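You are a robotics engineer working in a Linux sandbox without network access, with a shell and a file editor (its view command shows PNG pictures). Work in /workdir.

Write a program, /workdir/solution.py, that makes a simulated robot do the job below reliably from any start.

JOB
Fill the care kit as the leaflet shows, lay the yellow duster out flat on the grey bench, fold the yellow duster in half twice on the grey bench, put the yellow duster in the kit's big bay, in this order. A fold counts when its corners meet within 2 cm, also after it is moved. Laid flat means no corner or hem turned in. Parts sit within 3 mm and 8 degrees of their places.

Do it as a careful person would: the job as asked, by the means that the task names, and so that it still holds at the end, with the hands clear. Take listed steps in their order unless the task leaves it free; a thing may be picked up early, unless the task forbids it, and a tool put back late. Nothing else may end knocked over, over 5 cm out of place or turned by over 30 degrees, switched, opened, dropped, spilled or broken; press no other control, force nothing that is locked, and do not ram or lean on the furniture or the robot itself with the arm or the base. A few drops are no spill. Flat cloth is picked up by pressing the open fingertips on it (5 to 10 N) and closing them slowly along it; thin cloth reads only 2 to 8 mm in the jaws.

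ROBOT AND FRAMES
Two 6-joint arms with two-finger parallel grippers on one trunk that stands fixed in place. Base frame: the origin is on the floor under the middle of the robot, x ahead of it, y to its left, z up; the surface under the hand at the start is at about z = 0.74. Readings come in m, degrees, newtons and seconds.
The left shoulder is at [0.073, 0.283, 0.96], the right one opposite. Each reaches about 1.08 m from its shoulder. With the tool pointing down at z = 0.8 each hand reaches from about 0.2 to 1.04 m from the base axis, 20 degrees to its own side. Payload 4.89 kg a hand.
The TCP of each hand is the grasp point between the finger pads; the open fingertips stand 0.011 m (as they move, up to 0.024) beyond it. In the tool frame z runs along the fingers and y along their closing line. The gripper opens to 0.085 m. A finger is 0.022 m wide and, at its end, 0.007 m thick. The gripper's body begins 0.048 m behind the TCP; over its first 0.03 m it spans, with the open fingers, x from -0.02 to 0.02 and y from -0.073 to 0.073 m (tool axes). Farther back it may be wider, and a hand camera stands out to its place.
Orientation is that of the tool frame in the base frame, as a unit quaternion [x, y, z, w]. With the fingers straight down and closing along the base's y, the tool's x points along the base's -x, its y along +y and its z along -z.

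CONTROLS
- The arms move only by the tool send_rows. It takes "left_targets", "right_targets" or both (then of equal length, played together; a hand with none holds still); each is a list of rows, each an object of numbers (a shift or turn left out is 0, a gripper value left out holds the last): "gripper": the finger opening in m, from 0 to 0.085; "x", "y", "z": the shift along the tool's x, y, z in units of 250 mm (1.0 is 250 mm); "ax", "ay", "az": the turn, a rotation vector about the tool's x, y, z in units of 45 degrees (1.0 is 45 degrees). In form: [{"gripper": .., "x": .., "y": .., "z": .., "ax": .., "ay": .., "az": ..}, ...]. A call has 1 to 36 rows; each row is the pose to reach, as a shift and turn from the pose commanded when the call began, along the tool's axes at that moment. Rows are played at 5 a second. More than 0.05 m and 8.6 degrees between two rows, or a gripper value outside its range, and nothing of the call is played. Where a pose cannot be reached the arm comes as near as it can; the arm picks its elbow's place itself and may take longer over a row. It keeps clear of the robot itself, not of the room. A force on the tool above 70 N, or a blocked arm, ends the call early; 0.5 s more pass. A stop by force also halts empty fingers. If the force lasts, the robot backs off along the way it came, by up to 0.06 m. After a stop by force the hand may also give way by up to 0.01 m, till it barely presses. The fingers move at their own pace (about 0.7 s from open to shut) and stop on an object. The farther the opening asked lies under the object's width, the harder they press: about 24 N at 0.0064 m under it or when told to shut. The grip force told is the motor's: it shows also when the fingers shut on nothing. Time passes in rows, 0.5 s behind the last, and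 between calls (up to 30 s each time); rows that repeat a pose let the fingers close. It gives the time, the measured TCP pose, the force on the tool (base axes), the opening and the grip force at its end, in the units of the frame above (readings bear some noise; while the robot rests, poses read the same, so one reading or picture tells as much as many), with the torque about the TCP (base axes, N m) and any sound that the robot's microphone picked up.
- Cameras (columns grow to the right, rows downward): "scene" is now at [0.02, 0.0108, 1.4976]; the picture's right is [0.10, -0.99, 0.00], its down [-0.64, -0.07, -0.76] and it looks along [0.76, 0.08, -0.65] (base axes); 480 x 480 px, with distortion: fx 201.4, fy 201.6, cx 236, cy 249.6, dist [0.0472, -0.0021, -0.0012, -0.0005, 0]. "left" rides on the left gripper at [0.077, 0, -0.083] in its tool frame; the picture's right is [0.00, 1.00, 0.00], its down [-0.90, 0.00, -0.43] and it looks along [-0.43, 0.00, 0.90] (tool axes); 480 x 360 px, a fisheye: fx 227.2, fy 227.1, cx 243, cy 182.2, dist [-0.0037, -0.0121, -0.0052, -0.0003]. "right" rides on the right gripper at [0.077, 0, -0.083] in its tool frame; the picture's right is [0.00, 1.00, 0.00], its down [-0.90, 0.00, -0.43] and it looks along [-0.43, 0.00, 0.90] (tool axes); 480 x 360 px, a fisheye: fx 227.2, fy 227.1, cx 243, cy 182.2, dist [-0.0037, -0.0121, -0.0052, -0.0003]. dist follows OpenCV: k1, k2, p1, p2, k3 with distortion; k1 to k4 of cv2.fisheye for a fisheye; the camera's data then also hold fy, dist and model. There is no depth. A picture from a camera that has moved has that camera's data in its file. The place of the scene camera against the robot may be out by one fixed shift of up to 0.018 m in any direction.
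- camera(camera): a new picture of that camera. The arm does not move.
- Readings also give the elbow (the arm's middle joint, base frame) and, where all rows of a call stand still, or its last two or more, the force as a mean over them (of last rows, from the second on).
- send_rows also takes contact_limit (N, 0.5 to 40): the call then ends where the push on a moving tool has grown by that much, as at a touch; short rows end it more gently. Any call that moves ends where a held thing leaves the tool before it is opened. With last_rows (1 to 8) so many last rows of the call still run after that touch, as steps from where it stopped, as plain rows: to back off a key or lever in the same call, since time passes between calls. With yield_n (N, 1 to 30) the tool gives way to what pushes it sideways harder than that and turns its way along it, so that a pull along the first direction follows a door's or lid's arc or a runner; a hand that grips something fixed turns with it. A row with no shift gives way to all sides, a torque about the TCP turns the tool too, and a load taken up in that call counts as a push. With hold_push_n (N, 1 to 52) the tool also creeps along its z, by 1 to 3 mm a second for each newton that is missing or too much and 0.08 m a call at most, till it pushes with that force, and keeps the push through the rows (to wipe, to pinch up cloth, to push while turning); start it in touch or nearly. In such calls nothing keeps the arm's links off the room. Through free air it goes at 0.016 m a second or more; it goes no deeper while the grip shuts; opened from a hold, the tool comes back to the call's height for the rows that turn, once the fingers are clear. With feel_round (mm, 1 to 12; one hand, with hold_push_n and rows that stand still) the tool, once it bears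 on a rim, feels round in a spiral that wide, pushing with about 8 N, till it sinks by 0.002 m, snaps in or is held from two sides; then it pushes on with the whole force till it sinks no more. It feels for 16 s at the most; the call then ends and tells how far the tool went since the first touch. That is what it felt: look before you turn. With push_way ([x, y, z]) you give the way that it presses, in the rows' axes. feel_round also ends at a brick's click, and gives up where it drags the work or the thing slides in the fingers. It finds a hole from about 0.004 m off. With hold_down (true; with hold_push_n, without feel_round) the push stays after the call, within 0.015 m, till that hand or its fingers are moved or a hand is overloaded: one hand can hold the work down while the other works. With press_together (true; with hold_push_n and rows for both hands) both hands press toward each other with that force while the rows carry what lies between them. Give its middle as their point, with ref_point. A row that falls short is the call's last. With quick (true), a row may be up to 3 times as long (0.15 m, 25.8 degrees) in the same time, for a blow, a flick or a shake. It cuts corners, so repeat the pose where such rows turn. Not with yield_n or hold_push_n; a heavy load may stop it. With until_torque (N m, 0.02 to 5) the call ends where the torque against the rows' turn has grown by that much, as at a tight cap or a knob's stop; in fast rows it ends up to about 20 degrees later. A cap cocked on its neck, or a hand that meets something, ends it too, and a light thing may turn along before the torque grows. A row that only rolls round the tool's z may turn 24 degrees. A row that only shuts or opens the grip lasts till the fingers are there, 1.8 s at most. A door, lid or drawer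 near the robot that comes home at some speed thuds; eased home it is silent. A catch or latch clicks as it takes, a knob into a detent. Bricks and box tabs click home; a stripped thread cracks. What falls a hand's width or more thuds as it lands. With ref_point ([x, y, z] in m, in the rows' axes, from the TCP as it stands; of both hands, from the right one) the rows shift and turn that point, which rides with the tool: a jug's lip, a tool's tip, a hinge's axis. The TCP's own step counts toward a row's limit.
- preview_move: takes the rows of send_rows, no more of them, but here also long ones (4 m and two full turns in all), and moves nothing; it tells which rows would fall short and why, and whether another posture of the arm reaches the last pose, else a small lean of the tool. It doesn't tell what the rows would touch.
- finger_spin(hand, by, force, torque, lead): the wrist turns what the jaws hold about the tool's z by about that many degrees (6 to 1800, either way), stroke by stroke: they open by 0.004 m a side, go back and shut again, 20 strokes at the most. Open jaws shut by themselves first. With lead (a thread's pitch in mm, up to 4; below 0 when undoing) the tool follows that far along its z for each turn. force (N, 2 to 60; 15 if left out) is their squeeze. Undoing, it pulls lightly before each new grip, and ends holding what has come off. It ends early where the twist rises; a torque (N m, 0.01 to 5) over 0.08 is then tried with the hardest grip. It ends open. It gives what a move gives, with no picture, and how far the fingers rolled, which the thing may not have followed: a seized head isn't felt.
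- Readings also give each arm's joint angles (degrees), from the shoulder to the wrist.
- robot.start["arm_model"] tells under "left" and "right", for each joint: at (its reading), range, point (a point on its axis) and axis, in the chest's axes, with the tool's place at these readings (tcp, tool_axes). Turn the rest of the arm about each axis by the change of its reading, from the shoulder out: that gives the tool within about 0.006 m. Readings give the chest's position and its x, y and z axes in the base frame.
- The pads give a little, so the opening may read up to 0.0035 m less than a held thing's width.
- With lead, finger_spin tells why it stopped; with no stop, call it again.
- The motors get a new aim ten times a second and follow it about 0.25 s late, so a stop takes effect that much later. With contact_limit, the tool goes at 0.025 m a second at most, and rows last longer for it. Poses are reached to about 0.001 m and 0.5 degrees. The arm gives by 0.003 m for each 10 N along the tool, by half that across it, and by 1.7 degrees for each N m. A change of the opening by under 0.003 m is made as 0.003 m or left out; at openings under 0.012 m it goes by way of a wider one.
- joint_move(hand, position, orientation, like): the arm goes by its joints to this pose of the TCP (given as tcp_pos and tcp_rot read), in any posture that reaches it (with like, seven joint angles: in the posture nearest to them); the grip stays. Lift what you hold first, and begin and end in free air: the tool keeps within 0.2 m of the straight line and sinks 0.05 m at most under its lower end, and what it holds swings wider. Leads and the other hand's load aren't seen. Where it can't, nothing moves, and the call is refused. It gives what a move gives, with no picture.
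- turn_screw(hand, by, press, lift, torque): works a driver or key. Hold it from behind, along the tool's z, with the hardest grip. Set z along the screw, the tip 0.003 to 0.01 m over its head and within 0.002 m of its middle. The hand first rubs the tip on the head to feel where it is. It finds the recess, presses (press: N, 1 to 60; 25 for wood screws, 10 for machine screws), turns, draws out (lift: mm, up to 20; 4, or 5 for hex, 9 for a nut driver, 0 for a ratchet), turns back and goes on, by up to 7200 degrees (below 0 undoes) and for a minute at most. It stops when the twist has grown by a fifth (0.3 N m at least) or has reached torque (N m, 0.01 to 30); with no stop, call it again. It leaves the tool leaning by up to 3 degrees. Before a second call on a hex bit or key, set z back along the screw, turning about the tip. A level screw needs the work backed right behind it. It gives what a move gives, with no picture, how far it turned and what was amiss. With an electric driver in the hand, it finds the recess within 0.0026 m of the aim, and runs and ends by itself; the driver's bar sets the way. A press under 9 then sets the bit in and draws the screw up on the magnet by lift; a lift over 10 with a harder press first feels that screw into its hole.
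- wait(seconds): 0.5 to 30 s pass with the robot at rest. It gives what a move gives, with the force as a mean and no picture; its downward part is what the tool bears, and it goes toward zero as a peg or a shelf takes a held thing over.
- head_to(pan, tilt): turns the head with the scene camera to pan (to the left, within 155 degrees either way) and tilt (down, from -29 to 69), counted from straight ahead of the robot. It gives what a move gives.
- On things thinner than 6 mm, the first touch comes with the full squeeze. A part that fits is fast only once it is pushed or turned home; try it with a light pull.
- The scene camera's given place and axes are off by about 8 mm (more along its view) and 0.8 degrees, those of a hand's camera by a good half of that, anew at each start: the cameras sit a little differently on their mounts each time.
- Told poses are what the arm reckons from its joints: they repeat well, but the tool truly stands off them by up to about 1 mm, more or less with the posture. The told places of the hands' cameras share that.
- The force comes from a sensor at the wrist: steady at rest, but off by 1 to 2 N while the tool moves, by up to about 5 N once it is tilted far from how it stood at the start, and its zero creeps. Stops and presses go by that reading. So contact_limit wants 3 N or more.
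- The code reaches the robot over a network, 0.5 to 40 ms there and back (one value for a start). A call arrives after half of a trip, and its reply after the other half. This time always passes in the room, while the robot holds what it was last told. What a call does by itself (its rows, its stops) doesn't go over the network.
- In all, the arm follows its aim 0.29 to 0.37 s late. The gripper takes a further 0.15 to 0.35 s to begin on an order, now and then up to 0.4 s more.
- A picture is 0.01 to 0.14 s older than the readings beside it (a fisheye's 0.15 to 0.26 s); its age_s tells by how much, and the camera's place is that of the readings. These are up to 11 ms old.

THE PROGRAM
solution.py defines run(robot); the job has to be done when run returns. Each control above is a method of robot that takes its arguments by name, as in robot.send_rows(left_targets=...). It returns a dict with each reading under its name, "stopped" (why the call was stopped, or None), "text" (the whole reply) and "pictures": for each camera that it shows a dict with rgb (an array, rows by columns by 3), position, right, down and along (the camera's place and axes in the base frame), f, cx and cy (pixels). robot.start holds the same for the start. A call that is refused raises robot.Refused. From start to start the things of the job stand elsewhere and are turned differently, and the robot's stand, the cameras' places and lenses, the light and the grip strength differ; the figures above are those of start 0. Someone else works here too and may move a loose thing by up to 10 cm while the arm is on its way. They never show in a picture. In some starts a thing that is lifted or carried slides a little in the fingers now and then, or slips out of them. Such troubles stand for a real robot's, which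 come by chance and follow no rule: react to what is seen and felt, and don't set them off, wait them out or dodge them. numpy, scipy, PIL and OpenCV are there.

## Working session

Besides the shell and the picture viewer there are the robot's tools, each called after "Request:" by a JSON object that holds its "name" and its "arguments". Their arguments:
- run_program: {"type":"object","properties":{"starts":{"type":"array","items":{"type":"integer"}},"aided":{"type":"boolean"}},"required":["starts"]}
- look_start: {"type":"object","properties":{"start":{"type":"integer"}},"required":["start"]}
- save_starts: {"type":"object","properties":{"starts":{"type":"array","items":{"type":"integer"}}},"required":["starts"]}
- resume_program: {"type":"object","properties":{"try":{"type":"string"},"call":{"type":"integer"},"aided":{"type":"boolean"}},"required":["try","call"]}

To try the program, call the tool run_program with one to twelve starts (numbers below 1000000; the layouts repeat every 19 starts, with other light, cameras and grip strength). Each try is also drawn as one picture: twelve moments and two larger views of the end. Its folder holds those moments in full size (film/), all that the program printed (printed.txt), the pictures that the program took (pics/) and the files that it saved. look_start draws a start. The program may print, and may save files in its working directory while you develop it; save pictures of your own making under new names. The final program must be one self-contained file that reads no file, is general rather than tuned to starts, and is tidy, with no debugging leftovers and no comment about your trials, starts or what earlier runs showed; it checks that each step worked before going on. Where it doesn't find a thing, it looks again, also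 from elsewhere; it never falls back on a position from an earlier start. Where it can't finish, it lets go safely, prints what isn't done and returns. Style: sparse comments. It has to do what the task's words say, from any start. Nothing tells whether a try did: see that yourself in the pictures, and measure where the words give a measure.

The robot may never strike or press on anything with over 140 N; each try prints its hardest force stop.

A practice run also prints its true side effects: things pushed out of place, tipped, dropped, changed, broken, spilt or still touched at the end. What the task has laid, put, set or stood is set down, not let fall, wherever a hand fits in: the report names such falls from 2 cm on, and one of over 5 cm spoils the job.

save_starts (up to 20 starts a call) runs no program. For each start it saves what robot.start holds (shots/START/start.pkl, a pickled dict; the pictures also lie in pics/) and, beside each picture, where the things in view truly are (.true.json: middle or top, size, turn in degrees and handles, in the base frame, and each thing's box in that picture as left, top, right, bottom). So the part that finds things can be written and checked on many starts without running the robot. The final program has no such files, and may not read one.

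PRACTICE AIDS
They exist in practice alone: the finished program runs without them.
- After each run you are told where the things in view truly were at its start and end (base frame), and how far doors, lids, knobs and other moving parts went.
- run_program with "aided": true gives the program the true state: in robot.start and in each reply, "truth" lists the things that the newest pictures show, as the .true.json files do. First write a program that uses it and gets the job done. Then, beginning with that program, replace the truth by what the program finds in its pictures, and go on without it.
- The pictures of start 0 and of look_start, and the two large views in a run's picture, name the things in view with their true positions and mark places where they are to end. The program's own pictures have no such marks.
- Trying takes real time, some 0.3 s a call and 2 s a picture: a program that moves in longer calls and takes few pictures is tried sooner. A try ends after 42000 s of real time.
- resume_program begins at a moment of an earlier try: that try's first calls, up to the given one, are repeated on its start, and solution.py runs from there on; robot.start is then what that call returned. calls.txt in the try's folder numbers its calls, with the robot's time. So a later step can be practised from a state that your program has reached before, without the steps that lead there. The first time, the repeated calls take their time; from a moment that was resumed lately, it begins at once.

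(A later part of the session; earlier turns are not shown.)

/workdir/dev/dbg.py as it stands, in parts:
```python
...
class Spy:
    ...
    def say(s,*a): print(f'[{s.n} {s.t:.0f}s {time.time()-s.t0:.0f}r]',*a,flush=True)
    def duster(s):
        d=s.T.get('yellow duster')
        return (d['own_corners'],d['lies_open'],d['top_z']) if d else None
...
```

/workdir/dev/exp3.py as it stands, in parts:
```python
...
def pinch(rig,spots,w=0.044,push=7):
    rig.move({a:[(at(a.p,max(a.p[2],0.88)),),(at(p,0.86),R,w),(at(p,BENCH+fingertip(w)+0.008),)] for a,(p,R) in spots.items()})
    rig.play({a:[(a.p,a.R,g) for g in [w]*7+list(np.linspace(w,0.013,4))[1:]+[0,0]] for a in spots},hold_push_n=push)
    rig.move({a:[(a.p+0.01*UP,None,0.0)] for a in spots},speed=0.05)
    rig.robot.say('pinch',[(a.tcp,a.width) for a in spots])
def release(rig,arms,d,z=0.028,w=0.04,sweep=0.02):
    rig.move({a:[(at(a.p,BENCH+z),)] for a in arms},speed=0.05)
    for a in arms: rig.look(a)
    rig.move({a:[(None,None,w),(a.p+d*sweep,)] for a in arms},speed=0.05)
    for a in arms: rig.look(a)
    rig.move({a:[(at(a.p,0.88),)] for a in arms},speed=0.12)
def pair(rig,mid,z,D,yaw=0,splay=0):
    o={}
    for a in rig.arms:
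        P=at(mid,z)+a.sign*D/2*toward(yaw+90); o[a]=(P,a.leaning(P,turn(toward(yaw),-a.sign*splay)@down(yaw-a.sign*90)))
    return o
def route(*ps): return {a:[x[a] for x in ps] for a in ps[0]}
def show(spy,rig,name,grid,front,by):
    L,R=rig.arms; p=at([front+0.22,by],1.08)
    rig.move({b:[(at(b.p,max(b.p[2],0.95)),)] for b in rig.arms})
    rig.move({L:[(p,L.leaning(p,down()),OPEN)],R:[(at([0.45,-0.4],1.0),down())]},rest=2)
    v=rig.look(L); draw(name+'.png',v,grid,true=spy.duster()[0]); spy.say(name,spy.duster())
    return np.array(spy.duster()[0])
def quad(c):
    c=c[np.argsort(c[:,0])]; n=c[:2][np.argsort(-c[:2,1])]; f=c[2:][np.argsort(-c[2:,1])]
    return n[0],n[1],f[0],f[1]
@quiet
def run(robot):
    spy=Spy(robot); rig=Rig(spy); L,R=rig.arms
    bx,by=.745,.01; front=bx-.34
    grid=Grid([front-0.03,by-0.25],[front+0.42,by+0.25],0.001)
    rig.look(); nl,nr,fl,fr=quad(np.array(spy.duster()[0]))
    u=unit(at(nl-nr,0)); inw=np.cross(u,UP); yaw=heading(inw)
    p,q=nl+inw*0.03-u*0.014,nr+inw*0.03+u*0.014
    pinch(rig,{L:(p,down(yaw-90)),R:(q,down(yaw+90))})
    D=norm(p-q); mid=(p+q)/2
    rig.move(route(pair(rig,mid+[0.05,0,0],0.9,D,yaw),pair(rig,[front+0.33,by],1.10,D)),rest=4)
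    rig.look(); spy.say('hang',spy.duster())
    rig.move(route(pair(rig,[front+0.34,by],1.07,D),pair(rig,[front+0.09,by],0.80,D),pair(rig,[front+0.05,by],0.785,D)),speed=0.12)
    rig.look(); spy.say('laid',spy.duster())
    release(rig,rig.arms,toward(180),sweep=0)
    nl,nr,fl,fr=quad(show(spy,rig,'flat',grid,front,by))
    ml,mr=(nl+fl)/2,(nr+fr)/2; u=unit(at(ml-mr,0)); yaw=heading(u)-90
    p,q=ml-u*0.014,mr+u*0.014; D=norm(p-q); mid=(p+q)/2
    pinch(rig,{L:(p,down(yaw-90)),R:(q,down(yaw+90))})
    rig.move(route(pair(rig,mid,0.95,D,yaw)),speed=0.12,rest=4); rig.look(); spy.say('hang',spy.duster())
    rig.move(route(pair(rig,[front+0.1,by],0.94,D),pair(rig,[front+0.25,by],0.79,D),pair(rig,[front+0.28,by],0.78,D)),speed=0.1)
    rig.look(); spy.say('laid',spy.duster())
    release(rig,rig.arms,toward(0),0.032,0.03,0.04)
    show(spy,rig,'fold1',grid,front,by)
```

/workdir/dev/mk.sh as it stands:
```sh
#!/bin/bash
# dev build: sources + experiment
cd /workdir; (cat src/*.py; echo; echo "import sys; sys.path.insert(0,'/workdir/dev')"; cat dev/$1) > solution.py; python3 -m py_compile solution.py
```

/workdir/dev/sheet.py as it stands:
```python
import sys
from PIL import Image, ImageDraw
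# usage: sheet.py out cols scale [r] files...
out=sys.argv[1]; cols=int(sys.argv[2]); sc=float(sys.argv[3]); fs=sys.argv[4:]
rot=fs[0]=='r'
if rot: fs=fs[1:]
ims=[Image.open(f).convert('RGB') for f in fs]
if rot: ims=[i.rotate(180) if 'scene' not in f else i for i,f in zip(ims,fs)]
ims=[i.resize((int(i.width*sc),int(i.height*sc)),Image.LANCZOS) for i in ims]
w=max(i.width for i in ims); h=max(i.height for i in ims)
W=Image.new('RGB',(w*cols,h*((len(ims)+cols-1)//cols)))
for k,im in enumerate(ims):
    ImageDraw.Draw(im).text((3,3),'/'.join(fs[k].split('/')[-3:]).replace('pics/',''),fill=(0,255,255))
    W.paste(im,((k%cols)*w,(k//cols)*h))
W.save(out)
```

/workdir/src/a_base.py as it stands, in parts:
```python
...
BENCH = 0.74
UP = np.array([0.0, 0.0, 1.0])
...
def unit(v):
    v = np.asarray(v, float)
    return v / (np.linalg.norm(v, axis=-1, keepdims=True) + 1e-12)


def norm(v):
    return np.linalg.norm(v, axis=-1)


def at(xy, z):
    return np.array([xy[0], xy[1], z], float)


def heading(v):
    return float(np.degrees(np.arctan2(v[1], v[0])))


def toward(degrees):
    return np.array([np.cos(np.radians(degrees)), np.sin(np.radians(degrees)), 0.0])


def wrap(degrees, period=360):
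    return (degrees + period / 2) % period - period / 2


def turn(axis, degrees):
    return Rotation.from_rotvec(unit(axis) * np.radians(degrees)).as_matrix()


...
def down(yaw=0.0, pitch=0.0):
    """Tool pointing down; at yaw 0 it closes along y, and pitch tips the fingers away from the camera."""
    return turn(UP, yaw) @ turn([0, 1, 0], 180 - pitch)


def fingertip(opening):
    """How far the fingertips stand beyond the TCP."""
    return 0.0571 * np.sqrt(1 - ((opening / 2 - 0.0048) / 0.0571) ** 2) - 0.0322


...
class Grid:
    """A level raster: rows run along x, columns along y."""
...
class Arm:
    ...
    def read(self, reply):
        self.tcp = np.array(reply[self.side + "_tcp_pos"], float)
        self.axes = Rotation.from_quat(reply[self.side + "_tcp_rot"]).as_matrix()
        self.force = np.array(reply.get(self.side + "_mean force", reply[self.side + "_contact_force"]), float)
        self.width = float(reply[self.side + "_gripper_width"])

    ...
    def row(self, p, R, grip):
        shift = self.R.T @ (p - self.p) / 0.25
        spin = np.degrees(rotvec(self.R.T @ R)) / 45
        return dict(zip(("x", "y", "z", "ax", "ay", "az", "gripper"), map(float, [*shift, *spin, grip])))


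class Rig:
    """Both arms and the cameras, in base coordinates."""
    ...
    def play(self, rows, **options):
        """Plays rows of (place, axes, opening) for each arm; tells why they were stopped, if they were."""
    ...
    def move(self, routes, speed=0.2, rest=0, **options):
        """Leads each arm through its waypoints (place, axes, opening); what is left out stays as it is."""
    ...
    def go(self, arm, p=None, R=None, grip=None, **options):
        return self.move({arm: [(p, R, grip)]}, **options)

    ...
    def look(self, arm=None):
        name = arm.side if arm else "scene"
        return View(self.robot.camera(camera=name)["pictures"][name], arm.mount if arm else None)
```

Request:
{"name": "resume_program", "arguments": {"try": "007_start2", "call": 42, "aided": true}}

```text
start 2: the program ran to its end; ended at 160 s after 35 calls; force stops 0; side effects: none; picture: runs/011_start2/film.png
truly, at the start (base frame, m): green wax tin middle [0.511, -0.24, 0.766], turned 22.0 degrees; red wax tin middle [0.444, -0.337, 0.764], turned 176.0 degrees; oil bottle middle [0.732, -0.236, 0.79], turned -5.0 degrees; cream filler stick middle [0.514, -0.383, 0.783], turned -76.0 degrees; orange filler stick middle [0.52, -0.326, 0.783], turned -76.0 degrees; brown filler stick middle [0.586, -0.238, 0.783], turned -76.0 degrees; black filler stick middle [0.591, -0.3, 0.783], turned -76.0 degrees; round wax brush middle [0.699, -0.319, 0.788], turned 16.0 degrees; yellow duster middle [0.604, -0.014, 0.762], its own corners [[0.658, 0.052, 0.741], [0.701, -0.037, 0.741], [0.585, 0.015, 0.797], [0.57, 0.09, 0.741]], 20% lying open; grey bench top [0.745, 0.01, 0.74], turned -90.0 degrees; kit's big bay top [0.544, 0.335, 0.746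], turned -90.0 degrees; polish parts board middle [0.601, -0.298, 0.744], turned -76.0 degrees; care kit tray middle [0.605, 0.335, 0.751], turned -90.0 degrees; care kit leaflet middle [0.915, 0.045, 0.873], turned -95.0 degrees
truly, at the end (base frame, m): green wax tin middle [0.511, -0.24, 0.766], turned 22.0 degrees; red wax tin middle [0.444, -0.337, 0.764], turned 176.0 degrees; oil bottle middle [0.732, -0.236, 0.79], turned -5.0 degrees; cream filler stick middle [0.514, -0.383, 0.783], turned -76.0 degrees; orange filler stick middle [0.52, -0.326, 0.783], turned -76.0 degrees; brown filler stick middle [0.586, -0.238, 0.783], turned -76.0 degrees; black filler stick middle [0.591, -0.3, 0.783], turned -76.0 degrees; round wax brush middle [0.699, -0.319, 0.788], turned 16.0 degrees; yellow duster middle [0.63, 0.008, 0.744], its own corners [[0.614, -0.143, 0.741], [0.566, -0.149, 0.741], [0.548, 0.161, 0.742], [0.555, 0.162, 0.741]], 49% lying open; grey bench top [0.745, 0.01, 0.74], turned -90.0 degrees; kit's big bay top [0.544, 0.335, 0.746], turned -90.0 degrees; polish parts board middle [0.601, -0.298, 0.744], turned -76.0 degrees; care kit leaflet middle [0.915, 0.045, 0.873], turned -95.0 degrees
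```

```bash
cd /workdir; cat runs/011_start2/log.txt | cut -c1-260; cd runs/011_start2/pics; python3 /workdir/dev/sheet.py /workdir/dev/a.png 5 0.75 $(ls *.png | sort | tail -15 | grep -v 000_) ../flat.png ../fold1.png
```

```text
[4 110s 37r] pinch [(array([0.4955, 0.1754, 0.7734]), 0.0024), (array([ 0.4843, -0.106 ,  0.7732]), 0.0024)]
[6 114s 59r] hang ([[0.767, -0.145, 0.808], [0.726, -0.144, 1.059], [0.727, 0.162, 1.059], [0.761, 0.159, 0.809]], 0.13, 1.088)
[8 119s 86r] laid ([[0.721, -0.152, 0.741], [0.446, -0.146, 0.745], [0.448, 0.165, 0.743], [0.721, 0.163, 0.741]], 0.91, 0.773)
[18 128s 110r] flat ([[0.721, -0.152, 0.741], [0.417, -0.144, 0.741], [0.422, 0.165, 0.741], [0.721, 0.162, 0.741]], 0.97, 0.753)
[21 143s 176r] pinch [(array([0.5707, 0.1494, 0.7727]), 0.0024), (array([ 0.5689, -0.1338,  0.7732]), 0.0024)]
[23 146s 193r] hang ([[0.59, -0.15, 0.784], [0.575, -0.147, 0.782], [0.57, 0.164, 0.781], [0.596, 0.157, 0.787]], 0.09, 0.938)
[25 150s 217r] laid ([[0.614, -0.142, 0.741], [0.552, -0.145, 0.741], [0.547, 0.164, 0.741], [0.556, 0.164, 0.741]], 0.46, 0.768)
[35 160s 244r] fold1 ([[0.614, -0.143, 0.741], [0.566, -0.149, 0.741], [0.548, 0.161, 0.742], [0.555, 0.162, 0.741]], 0.49, 0.758)
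```

View /workdir/dev/a.png

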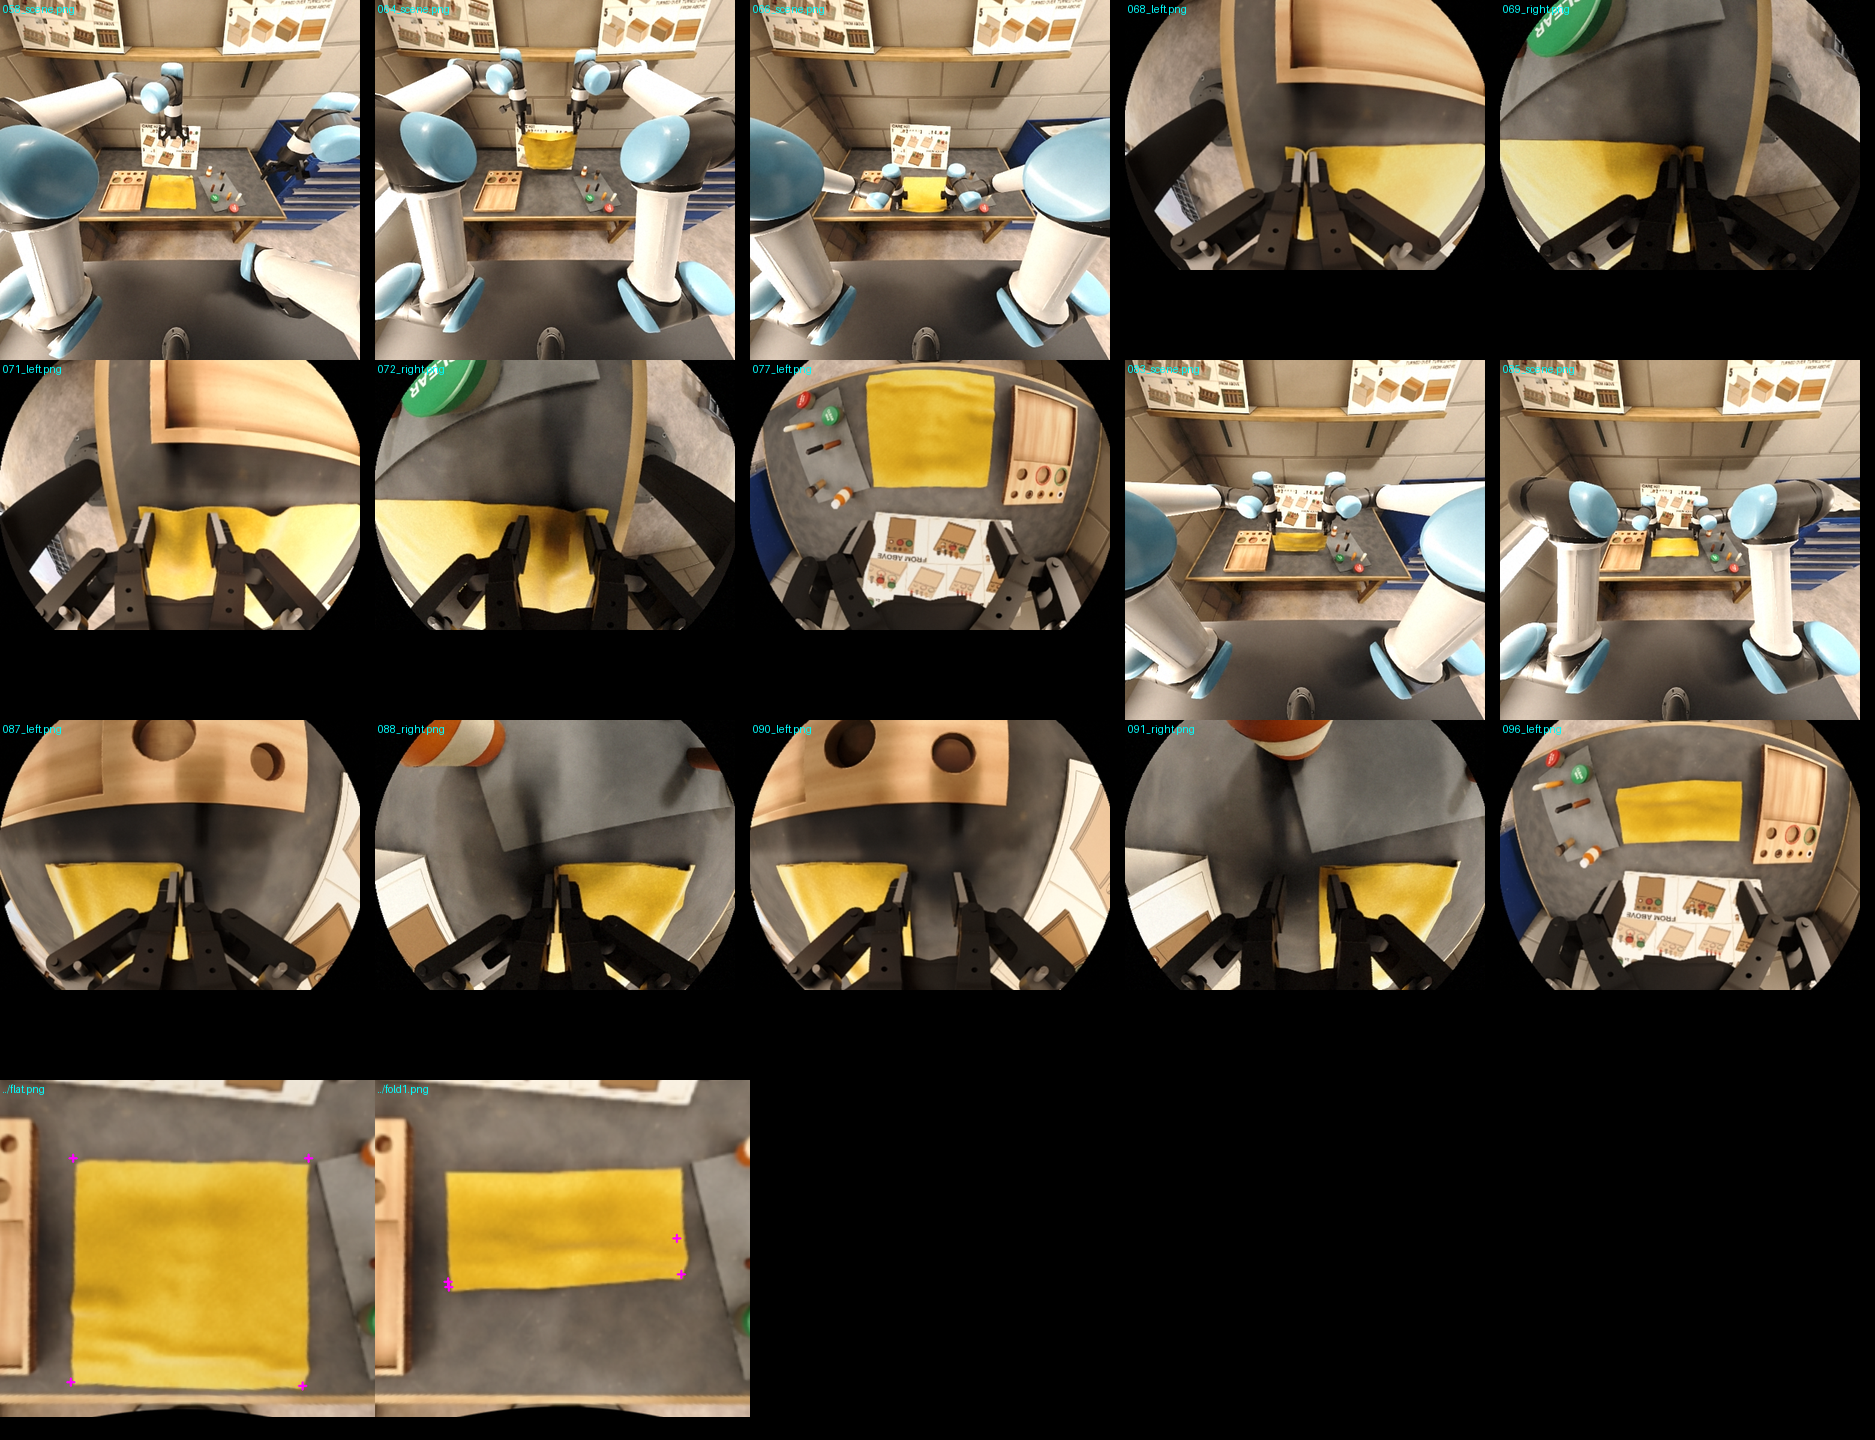

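```bash
cd /workdir; grep -n camera runs/011_start2/calls.txt | tail -12 | tr '\n' ';'; python3 - <<'EOF'
s=open('dev/exp3.py').read()
s=s[:s.index('@quiet')]
s=s.replace("    for a in arms: rig.look(a)\n","")
open('dev/expc.py','w').write(s)
open('dev/exp5.py','w').write(s+'''
@quiet
def run(robot):
    spy=Spy(robot); rig=Rig(spy); L,R=rig.arms
    bx,by=.745,.01; front=bx-.34
    grid=Grid([front-0.03,by-0.25],[front+0.42,by+0.47],0.001)
    rig.look(); nl,nr,fl,fr=quad(np.array(spy.duster()[0]))
    ml,mr=(nl+fl)/2,(nr+fr)/2; u=unit(at(ml-mr,0)); yaw=heading(u)-90
    p,q=ml-u*0.014,mr+u*0.014; D=norm(p-q); mid=(p+q)/2
    pinch(rig,{L:(p,down(yaw-90)),R:(q,down(yaw+90))})
    rig.move(route(pair(rig,mid,0.95,D,yaw)),speed=0.12)
    rig.move(route(pair(rig,[front-0.05,by],0.95,D),pair(rig,[front-0.05,by],0.85,D)),speed=0.15,rest=2); rig.look(); spy.say('hang',spy.duster())
    rig.move(route(pair(rig,[front+0.05,by],0.82,D),pair(rig,[front+0.15,by],0.79,D),pair(rig,[front+0.22,by],0.78,D)),speed=0.1)
    rig.look(); spy.say('laid',spy.duster())
    release(rig,rig.arms,toward(0),0.032,0.03,0.04)
    c=show(spy,rig,'fold1',grid,front,by)
    # second fold, one hand
    m=c.mean(0)+[0.0775,0,0]
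    pinch(rig,{L:(m,down(0))})
    rig.go(L,at(m,0.96),speed=0.12,rest=3); rig.look(); spy.say('hang',spy.duster(),L.width)
    rig.go(R,at([0.62,-0.22],0.93),turn([1,0,0],50)@down(90),rest=2); rig.look(R); rig.go(R,at([0.45,-0.4],1.0),down())
    rig.move({L:[(at([front-0.05,by],0.96),down(-90)),(at([front-0.05,by],0.85),)]},speed=0.15,rest=2); rig.look(); spy.say('hang',spy.duster())
    rig.move({L:[(at([front+0.05,by],0.82),),(at([front+0.15,by],0.79),),(at([front+0.22,by],0.78),)]},speed=0.1); rig.look(); spy.say('laid',spy.duster())
    release(rig,[L],toward(0),0.035,0.03,0.04)
    c=show(spy,rig,'fold2',grid,front,by)
''')
EOF
dev/mk.sh exp5.py
```

```text
52:52 119.7 s camera;53:53 119.8 s camera;55:55 121.5 s camera;56:56 121.5 s camera;60:60 127.8 s camera;65:65 146.0 s camera;67:67 150.1 s camera;69:69 151.0 s camera;70:70 151.1 s camera;72:72 153.4 s camera;73:73 153.4 s camera;77:77 159.7 s camera;
```

Request:
{"name": "resume_program", "arguments": {"try": "011_start2", "call": 60, "aided": true}}

```text
start 2: the program ran to its end; ended at 203 s after 33 calls; force stops 0; side effects: none; picture: runs/012_start2/film.png
truly, at the start (base frame, m): green wax tin middle [0.511, -0.24, 0.766], turned 22.0 degrees; red wax tin middle [0.444, -0.337, 0.764], turned 176.0 degrees; oil bottle middle [0.732, -0.236, 0.79], turned -5.0 degrees; cream filler stick middle [0.514, -0.383, 0.783], turned -76.0 degrees; orange filler stick middle [0.52, -0.326, 0.783], turned -76.0 degrees; brown filler stick middle [0.586, -0.238, 0.783], turned -76.0 degrees; black filler stick middle [0.591, -0.3, 0.783], turned -76.0 degrees; round wax brush middle [0.699, -0.319, 0.788], turned 16.0 degrees; yellow duster middle [0.604, -0.014, 0.762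], its own corners [[0.658, 0.052, 0.741], [0.701, -0.037, 0.741], [0.585, 0.015, 0.797], [0.57, 0.09, 0.741]], 20% lying open; grey bench top [0.745, 0.01, 0.74], turned -90.0 degrees; kit's big bay top [0.544, 0.335, 0.746], turned -90.0 degrees; polish parts board middle [0.601, -0.298, 0.744], turned -76.0 degrees; care kit tray middle [0.605, 0.335, 0.751], turned -90.0 degrees; care kit leaflet middle [0.915, 0.045, 0.873], turned -95.0 degrees
truly, at the end (base frame, m): green wax tin middle [0.511, -0.24, 0.766], turned 22.0 degrees; red wax tin middle [0.444, -0.337, 0.764], turned 176.0 degrees; oil bottle middle [0.732, -0.236, 0.79], turned -5.0 degrees; cream filler stick middle [0.514, -0.383, 0.783], turned -76.0 degrees; orange filler stick middle [0.52, -0.326, 0.783], turned -76.0 degrees; brown filler stick middle [0.586, -0.238, 0.783], turned -76.0 degrees; black filler stick middle [0.591, -0.3, 0.783], turned -76.0 degrees; round wax brush middle [0.699, -0.319, 0.788], turned 16.0 degrees; yellow duster middle [0.546, 0.014, 0.747], its own corners [[0.396, -0.026, 0.744], [0.512, 0.091, 0.743], [0.511, 0.101, 0.741], [0.578, 0.004, 0.741]], 32% lying open; grey bench top [0.745, 0.01, 0.74], turned -90.0 degrees; kit's big bay top [0.544, 0.335, 0.746], turned -90.0 degrees; polish parts board middle [0.601, -0.298, 0.744], turned -76.0 degrees; care kit leaflet middle [0.915, 0.045, 0.873], turned -95.0 degrees
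```

```bash
cd /workdir; cat runs/012_start2/log.txt | cut -c1-260; cd runs/012_start2/pics; python3 /workdir/dev/sheet.py /workdir/dev/a.png 3 0.8 $(ls *.png | sort | tail -5 | grep -v 000_ | grep -v left) ../fold?.png
```

```text
[4 142s 55r] pinch [(array([0.5716, 0.1489, 0.7729]), 0.0028), (array([ 0.5685, -0.1328,  0.7729]), 0.0024)]
[7 148s 92r] hang ([[0.367, -0.147, 0.682], [0.354, -0.145, 0.681], [0.347, 0.166, 0.681], [0.372, 0.16, 0.686]], 0.1, 0.839)
[9 152s 117r] laid ([[0.492, -0.152, 0.741], [0.489, -0.148, 0.744], [0.484, 0.164, 0.742], [0.491, 0.165, 0.741]], 0.48, 0.768)
[15 161s 141r] fold1 ([[0.507, -0.158, 0.741], [0.509, -0.156, 0.745], [0.486, 0.156, 0.742], [0.49, 0.159, 0.742]], 0.51, 0.751)
[18 175s 202r] pinch [(array([0.5755, 0.0006, 0.7732]), 0.002)]
[20 178s 217r] hang ([[0.626, -0.08, 0.741], [0.512, -0.014, 0.79], [0.5, 0.007, 0.79], [0.632, 0.072, 0.742]], 0.16, 0.948) 0.002
[25 190s 283r] hang ([[0.288, -0.028, 0.58], [0.371, 0.074, 0.681], [0.385, 0.078, 0.68], [0.433, 0.006, 0.741]], 0.17, 0.839)
[27 193s 313r] laid ([[0.374, -0.023, 0.742], [0.492, 0.095, 0.744], [0.497, 0.101, 0.741], [0.565, 0.006, 0.741]], 0.31, 0.772)
[33 203s 342r] fold2 ([[0.396, -0.026, 0.744], [0.512, 0.091, 0.743], [0.511, 0.101, 0.741], [0.578, 0.004, 0.741]], 0.32, 0.772)
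```

View /workdir/dev/a.png

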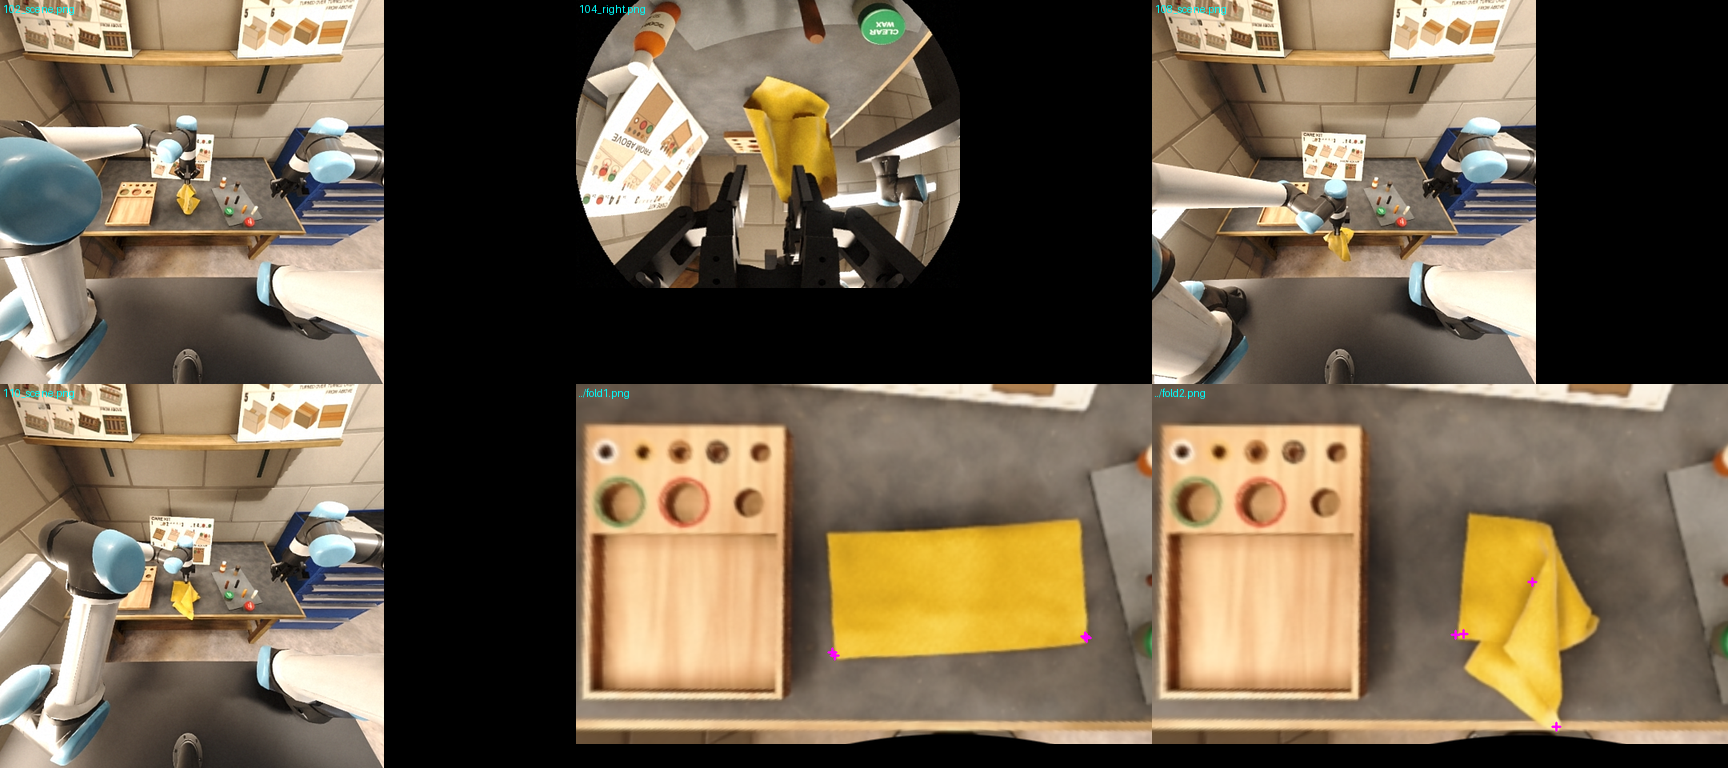

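```bash
cd /workdir; python3 - <<'EOF'
s=open('dev/expc.py').read()
open('dev/exp6.py','w').write(s+'''
def grab(rig,a,p,out,w,tilt,push,spy,name):
    """out: direction of the outer finger"""
    yaw=wrap(heading(out)-90,180)
    Rr=turn(np.cross(UP,out),tilt)@down(yaw)
    rig.move({a:[(at(a.p,max(a.p[2],0.88)),),(at(p,0.86),Rr,w),(at(p,BENCH+fingertip(w)+0.010),)]})
    rig.play({a:[(a.p,a.R,w)]*9},hold_push_n=push); f=a.force.copy(); z=a.tcp[2]; rig.look(a)
    rig.play({a:[(a.p,a.R,g) for g in list(np.arange(w,0.012,-0.007))[1:]+[0,0]]},hold_push_n=push); w1=a.width
    for k in range(2): rig.move({a:[(at(a.p,0.82),None,0.0)]},speed=0.08,quick=False)
    rig.look(a); rig.look(); spy.say(name,z,f,w1,a.width,spy.duster())
@quiet
def run(robot):
    spy=Spy(robot); rig=Rig(spy); L,R=rig.arms
    rig.move({a:[(at([0.55,a.sign*0.3],0.95),down())] for a in rig.arms})
    rig.look(); c=np.array(spy.duster()[0]); cl,cr=c[2:].mean(0),c[:2].mean(0)
    u=unit(at(cl-cr,0)); inw=np.cross(u,UP)
    grab(rig,L,cl-u*0.03+inw*0.014,u,0.044,0,10,spy,'on 10N')
    grab(rig,R,cr+u*0.022+inw*0.014,-u,0.06,4,8,spy,'plow')
''')
EOF
dev/mk.sh exp6.py
```

```text
(no output)
```

Request:
{"name": "resume_program", "arguments": {"try": "012_start2", "call": 75, "aided": true}}

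```text
start 2: the program ran to its end; ended at 190 s after 18 calls; force stops 0; side effects: duster is still touched; picture: runs/013_start2/film.png
truly, at the start (base frame, m): green wax tin middle [0.511, -0.24, 0.766], turned 22.0 degrees; red wax tin middle [0.444, -0.337, 0.764], turned 176.0 degrees; oil bottle middle [0.732, -0.236, 0.79], turned -5.0 degrees; cream filler stick middle [0.514, -0.383, 0.783], turned -76.0 degrees; orange filler stick middle [0.52, -0.326, 0.783], turned -76.0 degrees; brown filler stick middle [0.586, -0.238, 0.783], turned -76.0 degrees; black filler stick middle [0.591, -0.3, 0.783], turned -76.0 degrees; round wax brush middle [0.699, -0.319, 0.788], turned 16.0 degrees; yellow duster middle [0.604, -0.014, 0.762], its own corners [[0.658, 0.052, 0.741], [0.701, -0.037, 0.741], [0.585, 0.015, 0.797], [0.57, 0.09, 0.741]], 20% lying open; grey bench top [0.745, 0.01, 0.74], turned -90.0 degrees; kit's big bay top [0.544, 0.335, 0.746], turned -90.0 degrees; polish parts board middle [0.601, -0.298, 0.744], turned -76.0 degrees; care kit tray middle [0.605, 0.335, 0.751], turned -90.0 degrees; care kit leaflet middle [0.915, 0.045, 0.873], turned -95.0 degrees
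truly, at the end (base frame, m): green wax tin middle [0.511, -0.24, 0.766], turned 22.0 degrees; red wax tin middle [0.444, -0.337, 0.764], turned 176.0 degrees; oil bottle middle [0.732, -0.236, 0.79], turned -5.0 degrees; cream filler stick middle [0.514, -0.383, 0.783], turned -76.0 degrees; orange filler stick middle [0.52, -0.326, 0.783], turned -76.0 degrees; brown filler stick middle [0.586, -0.238, 0.783], turned -76.0 degrees; black filler stick middle [0.591, -0.3, 0.783], turned -76.0 degrees; round wax brush middle [0.699, -0.319, 0.788], turned 16.0 degrees; yellow duster middle [0.555, 0.008, 0.761], its own corners [[0.511, -0.137, 0.791], [0.494, -0.132, 0.812], [0.487, 0.136, 0.778], [0.477, 0.155, 0.742]], 45% lying open; grey bench top [0.745, 0.01, 0.74], turned -90.0 degrees; kit's big bay top [0.544, 0.335, 0.746], turned -90.0 degrees; polish parts board middle [0.601, -0.298, 0.744], turned -76.0 degrees; care kit tray middle [0.605, 0.335, 0.751], turned -90.0 degrees; care kit leaflet middle [0.915, 0.045, 0.873], turned -95.0 degrees
```

```bash
cd /workdir; cat runs/013_start2/log.txt | cut -c1-260; cd runs/013_start2/pics; python3 /workdir/dev/sheet.py /workdir/dev/a.png 4 1 $(ls *left.png *right.png | sort | tail -4)
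```

```text
[10 174s 50r] on 10N 0.7641 [-1.56 -0.25  7.58] 0.0024 0.0024 ([[0.503, -0.149, 0.741], [0.49, -0.13, 0.744], [0.487, 0.136, 0.778], [0.491, 0.163, 0.742]], 0.48, 0.806)
[18 190s 155r] plow 0.7609 [-1.27 -0.19  5.16] 0.0036 0.0028 ([[0.511, -0.137, 0.791], [0.494, -0.132, 0.812], [0.487, 0.136, 0.778], [0.477, 0.155, 0.742]], 0.45, 0.812)
```

View /workdir/dev/a.png

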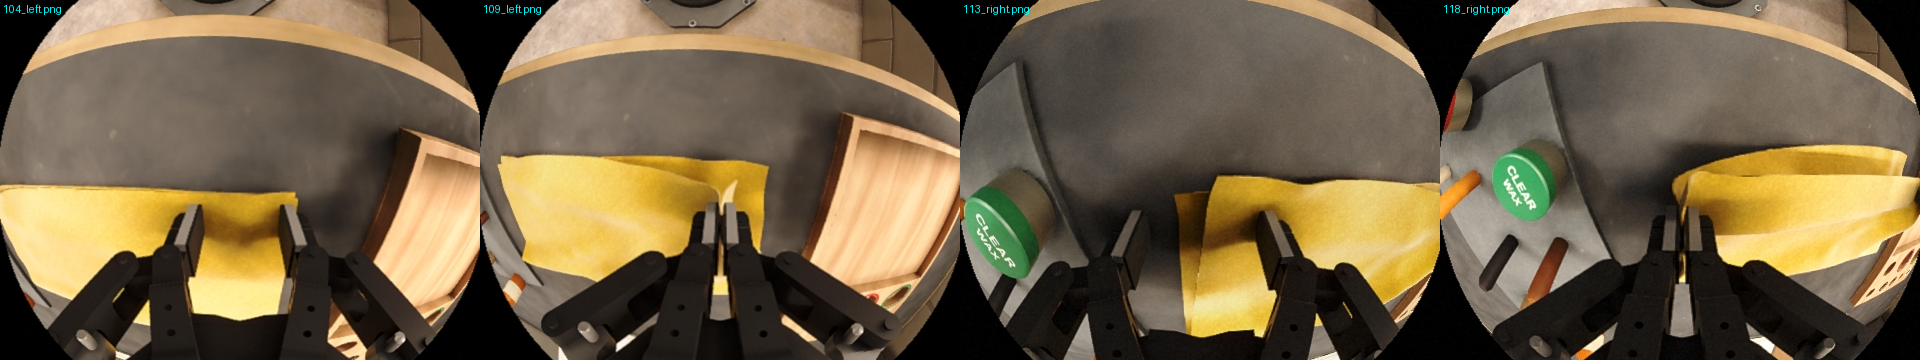

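```bash
cd /workdir; python3 - <<'EOF'
s=open('dev/expc.py').read()
s+='''
def plough(rig,spots,w=0.06,push=8):
    rig.move({a:[(at(a.p,max(a.p[2],0.9)),),(at(p,0.9)+0.06*R[:,0],R,w),(at(p,0.86),),(at(p,BENCH+fingertip(w)+0.010),)] for a,(p,R) in spots.items()})
    rig.play({a:[(a.p,a.R,g) for g in [w]*9+list(np.arange(w,0.012,-0.007))[1:]+[0,0]] for a in spots},hold_push_n=push)
    rig.move({a:[(a.p+0.01*UP,None,0.0)] for a in spots},speed=0.05)
    rig.robot.say('plough',[(a.tcp,a.width) for a in spots])
'''
open('dev/expc.py','w').write(s)
open('dev/exp7.py','w').write(s+'''
@quiet
def run(robot):
    spy=Spy(robot); rig=Rig(spy); L,R=rig.arms
    bx,by=.745,.01; front=bx-.34
    grid=Grid([front-0.03,by-0.25],[front+0.42,by+0.47],0.001)
    rig.move({a:[(at([0.55,a.sign*0.25],0.95),down(0 if a is L else 90))] for a in rig.arms})
    rig.look(); c=np.array(spy.duster()[0]); cl,cr=c[2:].mean(0),c[:2].mean(0)
    u=unit(at(cl-cr,0)); inw=np.cross(u,UP); yaw=heading(u)
    T=turn(np.cross(UP,-u),4)
    p,q=cr+u*0.022+inw*0.016,cr+u*0.022+inw*(0.152-0.016); D=norm(p-q); mid=(p+q)/2
    plough(rig,{L:(p,T@down(yaw-90)),R:(q,T@down(yaw+90))})
    rig.look(L); rig.look(R); print(spy.duster())
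    rig.move(route(pair(rig,mid+u*0.08,0.95,D,yaw),pair(rig,mid+u*0.12,1.07,D,yaw),pair(rig,[front+0.05,by],1.07,D,45),pair(rig,[front-0.05,by],1.07,D),pair(rig,[front-0.05,by],0.99,D)),speed=0.15,rest=2)
    rig.look(); spy.say('hang',spy.duster())
    rig.move(route(pair(rig,[front+0.1,by],0.95,D),pair(rig,[front+0.24,by],0.87,D)),speed=0.1)
    rig.look(L); rig.look(R); rig.look(); c=np.array(spy.duster()[0]); spy.say('half',spy.duster())
    t=c[2:].mean(0); y=t[1]
    y=by
    rig.move(route(pair(rig,[t[0]+0.15,y],0.87,D),pair(rig,[t[0]+0.08,y],0.825,D),pair(rig,[t[0]+0.04,y],0.785,D)),speed=0.08)
    rig.look(L); rig.look(R);rig.look(); spy.say('laid',spy.duster())
    release(rig,rig.arms,toward(0),0.031,0.044,0.0)
    c=show(spy,rig,'fold2',grid,front,by)
''')
EOF
dev/mk.sh exp7.py
```

```text
(no output)
```

Request:
{"name": "resume_program", "arguments": {"try": "012_start2", "call": 75, "aided": true}}

```text
start 2: the program ran to its end; ended at 168 s after 3 calls; force stops 0; side effects: none; picture: runs/014_start2/film.png
truly, at the start (base frame, m): green wax tin middle [0.511, -0.24, 0.766], turned 22.0 degrees; red wax tin middle [0.444, -0.337, 0.764], turned 176.0 degrees; oil bottle middle [0.732, -0.236, 0.79], turned -5.0 degrees; cream filler stick middle [0.514, -0.383, 0.783], turned -76.0 degrees; orange filler stick middle [0.52, -0.326, 0.783], turned -76.0 degrees; brown filler stick middle [0.586, -0.238, 0.783], turned -76.0 degrees; black filler stick middle [0.591, -0.3, 0.783], turned -76.0 degrees; round wax brush middle [0.699, -0.319, 0.788], turned 16.0 degrees; yellow duster middle [0.604, -0.014, 0.762], its own corners [[0.658, 0.052, 0.741], [0.701, -0.037, 0.741], [0.585, 0.015, 0.797], [0.57, 0.09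, 0.741]], 20% lying open; grey bench top [0.745, 0.01, 0.74], turned -90.0 degrees; kit's big bay top [0.544, 0.335, 0.746], turned -90.0 degrees; polish parts board middle [0.601, -0.298, 0.744], turned -76.0 degrees; care kit tray middle [0.605, 0.335, 0.751], turned -90.0 degrees; care kit leaflet middle [0.915, 0.045, 0.873], turned -95.0 degrees
truly, at the end (base frame, m): green wax tin middle [0.511, -0.24, 0.766], turned 22.0 degrees; red wax tin middle [0.444, -0.337, 0.764], turned 176.0 degrees; oil bottle middle [0.732, -0.236, 0.79], turned -5.0 degrees; cream filler stick middle [0.514, -0.383, 0.783], turned -76.0 degrees; orange filler stick middle [0.52, -0.326, 0.783], turned -76.0 degrees; brown filler stick middle [0.586, -0.238, 0.783], turned -76.0 degrees; black filler stick middle [0.591, -0.3, 0.783], turned -76.0 degrees; round wax brush middle [0.699, -0.319, 0.788], turned 16.0 degrees; yellow duster middle [0.57, 0.005, 0.742], its own corners [[0.507, -0.158, 0.741], [0.509, -0.156, 0.745], [0.486, 0.156, 0.742], [0.49, 0.159, 0.742]], 51% lying open; grey bench top [0.745, 0.01, 0.74], turned -90.0 degrees; kit's big bay top [0.544, 0.335, 0.746], turned -90.0 degrees; polish parts board middle [0.601, -0.298, 0.744], turned -76.0 degrees; care kit leaflet middle [0.915, 0.045, 0.873], turned -95.0 degrees
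```

```bash
cd /workdir; cat runs/014_start2/log.txt | cut -c1-260; cd runs/014_start2/pics; python3 /workdir/dev/sheet.py /workdir/dev/a.png 5 0.75 $(ls *.png | sort | tail -10) ../fold2.png
```

```text
   [3] send_rows: stops so far: 1 | stopped in row 16 (left hand): the arm was blocked (arm near the other arm); the commanded pose is now the measured one
Traceback (most recent call last):
  File "/workdir/dev/dbg.py", line 7, in run
    try: f(robot)
         ~^^^^^^^
  File "solution.py", line 323, in run
    plough(rig,{L:(p,T@down(yaw-90)),R:(q,T@down(yaw+90))})
    ~~~~~~^^^^^^^^^^^^^^^^^^^^^^^^^^^^^^^^^^^^^^^^^^^^^^^^^
  File "solution.py", line 308, in plough
    rig.move({a:[(at(a.p,max(a.p[2],0.9)),),(at(p,0.9)+0.06*R[:,0],R,w),(at(p,0.86),),(at(p,BENCH+fingertip(w)+0.010),)] for a,(p,R) in spots.items()})
    ~~~~~~~~^^^^^^^^^^^^^^^^^^^^^^^^^^^^^^^^^^^^^^^^^^^^^^^^^^^^^^^^^^^^^^^^^^^^^^^^^^^^^^^^^^^^^^^^^^^^^^^^^^^^^^^^^^^^^^^^^^^^^^^^^^^^^^^^^^^^^^^^^^^
  File "solution.py", line 227, in move
    raise Trouble(stopped)
<run_path>.Trouble: stopped in row 16 (left hand): the arm was blocked (arm near the other arm); the commanded pose is now the measured oneTraceback (most recent call last):
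  File "/workdir/dev/sheet.py", line 7, in <module>
    ims=[Image.open(f).convert('RGB') for f in fs]
         ~~~~~~~~~~^^^
    fp = builtins.open(filename, "rb")
FileNotFoundError: [Errno 2] No such file or directory: '../fold2.png'
```

View /workdir/dev/a.png

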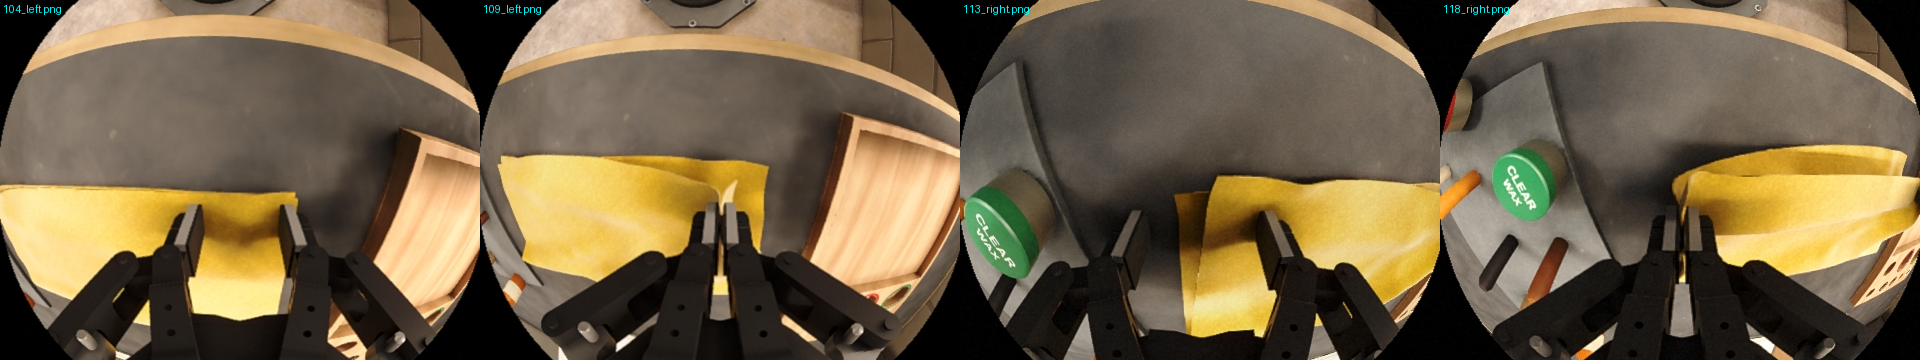

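```bash
cd /workdir; python3 - <<'EOF'
s=open('dev/expc.py').read()
open('dev/exp8.py','w').write(s+'''
@quiet
def run(robot):
    spy=Spy(robot); rig=Rig(spy); L,R=rig.arms
    import re
    for yaw,mid in ((0,[0.55,0.0]),(45,[0.55,0]),(90,[0.55,-0.13]),(90,[0.55,0.1]),(0,[0.36,0.0]),(0,[0.8,0.0])):
      for splay in (0,8,16):
        rig.move(route(pair(rig,mid,0.95,0.3,yaw,splay)),quick=False)
        Ds=np.arange(0.29,0.05,-0.01)
        rows=[pair(rig,mid,0.95,D,yaw,splay) for D in Ds]
        r=robot.preview_move(**{a.side+'_targets':[a.row(*x[a],0.06) for x in rows] for a in rig.arms})
        m=re.search(r'row (\\d+)',r['text'])
        print(yaw,mid,splay,Ds[int(m.group(1))-1] if m else None,re.sub(r'(\\d+, )+','',r['text'])[:200])
        if splay==0: rig.look()
''')
EOF
dev/mk.sh exp8.py
```

```text
(no output)
```

Request:
{"name": "run_program", "arguments": {"starts": [2], "aided": true}}

```text
start 2: the program ran to its end; ended at 29 s after 42 calls; force stops 0; side effects: none; picture: runs/015_start2/film.png
truly, at the start (base frame, m): green wax tin middle [0.511, -0.24, 0.766], turned 22.0 degrees; red wax tin middle [0.444, -0.337, 0.764], turned 176.0 degrees; oil bottle middle [0.732, -0.236, 0.79], turned -5.0 degrees; cream filler stick middle [0.514, -0.383, 0.783], turned -76.0 degrees; orange filler stick middle [0.52, -0.326, 0.783], turned -76.0 degrees; brown filler stick middle [0.586, -0.238, 0.783], turned -76.0 degrees; black filler stick middle [0.591, -0.3, 0.783], turned -76.0 degrees; round wax brush middle [0.699, -0.319, 0.788], turned 16.0 degrees; yellow duster middle [0.604, -0.014, 0.762], its own corners [[0.658, 0.052, 0.741], [0.701, -0.037, 0.741], [0.585, 0.015, 0.797], [0.57, 0.09, 0.741]],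 20% lying open; grey bench top [0.745, 0.01, 0.74], turned -90.0 degrees; kit's big bay top [0.544, 0.335, 0.746], turned -90.0 degrees; polish parts board middle [0.601, -0.298, 0.744], turned -76.0 degrees; care kit tray middle [0.605, 0.335, 0.751], turned -90.0 degrees; care kit leaflet middle [0.915, 0.045, 0.873], turned -95.0 degrees
truly, at the end (base frame, m): green wax tin middle [0.511, -0.24, 0.766], turned 22.0 degrees; red wax tin middle [0.444, -0.337, 0.764], turned 176.0 degrees; oil bottle middle [0.732, -0.236, 0.79], turned -5.0 degrees; cream filler stick middle [0.514, -0.383, 0.783], turned -76.0 degrees; orange filler stick middle [0.52, -0.326, 0.783], turned -76.0 degrees; brown filler stick middle [0.586, -0.238, 0.783], turned -76.0 degrees; black filler stick middle [0.591, -0.3, 0.783], turned -76.0 degrees; round wax brush middle [0.699, -0.319, 0.788], turned 16.0 degrees; yellow duster middle [0.604, -0.014, 0.762], its own corners [[0.658, 0.052, 0.741], [0.701, -0.037, 0.741], [0.585, 0.015, 0.797], [0.57, 0.09, 0.741]], 20% lying open; grey bench top [0.745, 0.01, 0.74], turned -90.0 degrees; kit's big bay top [0.544, 0.335, 0.746], turned -90.0 degrees; care kit leaflet middle [0.915, 0.045, 0.873], turned -95.0 degrees; care kit tray middle [0.605, 0.335, 0.751], turned -90.0 degrees; polish parts board middle [0.601, -0.298, 0.744], turned -76.0 degrees
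```

```bash
cd /workdir; cat runs/015_start2/log.txt | cut -c1-260; cd runs/015_start2/pics; python3 /workdir/dev/sheet.py /workdir/dev/a.png 4 1 $(ls *scene.png | sort | tail -6 | head -4)
```

```text
0 [0.55, 0.0] 0 None every row is in reach
0 [0.55, 0.0] 8 None every row is in reach
0 [0.55, 0.0] 16 None every row is in reach
45 [0.55, 0] 0 0.0799999999999998 left hand would fall short: row 22 (row 22: the arm would meet the other arm; short by 0.005 m and 0.0 degrees; another posture of the arm reaches the last pose)
45 [0.55, 0] 8 None every row is in reach
45 [0.55, 0] 16 None every row is in reach
90 [0.55, -0.13] 0 None every row is in reach
90 [0.55, -0.13] 8 None every row is in reach
   [12] send_rows: stops so far: 1 | stopped in row 2 (left hand): the arm was blocked (arm near the other arm); the commanded pose is now the measured one
90 [0.55, -0.13] 16 0.29 right hand would fall short: row 2 (row 1: the arm would meet the other arm; short by 0.002 m and 3.0 degrees; another posture of the arm reaches the last pose)
   [13] send_rows: stops so far: 1
90 [0.55, 0.1] 0 None every row is in reach
   [15] send_rows: stops so far: 1
90 [0.55, 0.1] 8 None every row is in reach
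   [16] send_rows: stops so far: 1
90 [0.55, 0.1] 16 None every row is in reach
   [17] send_rows: stops so far: 1
0 [0.36, 0.0] 0 None every row is in reach
   [19] send_rows: stops so far: 1
0 [0.36, 0.0] 8 None every row is in reach
   [20] send_rows: stops so far: 1
0 [0.36, 0.0] 16 None every row is in reach
   [21] send_rows: stops so far: 1
0 [0.8, 0.0] 0 None every row is in reach
   [23] send_rows: stops so far: 1
0 [0.8, 0.0] 8 None every row is in reach
   [24] send_rows: stops so far: 1
0 [0.8, 0.0] 16 None every row is in reach
```

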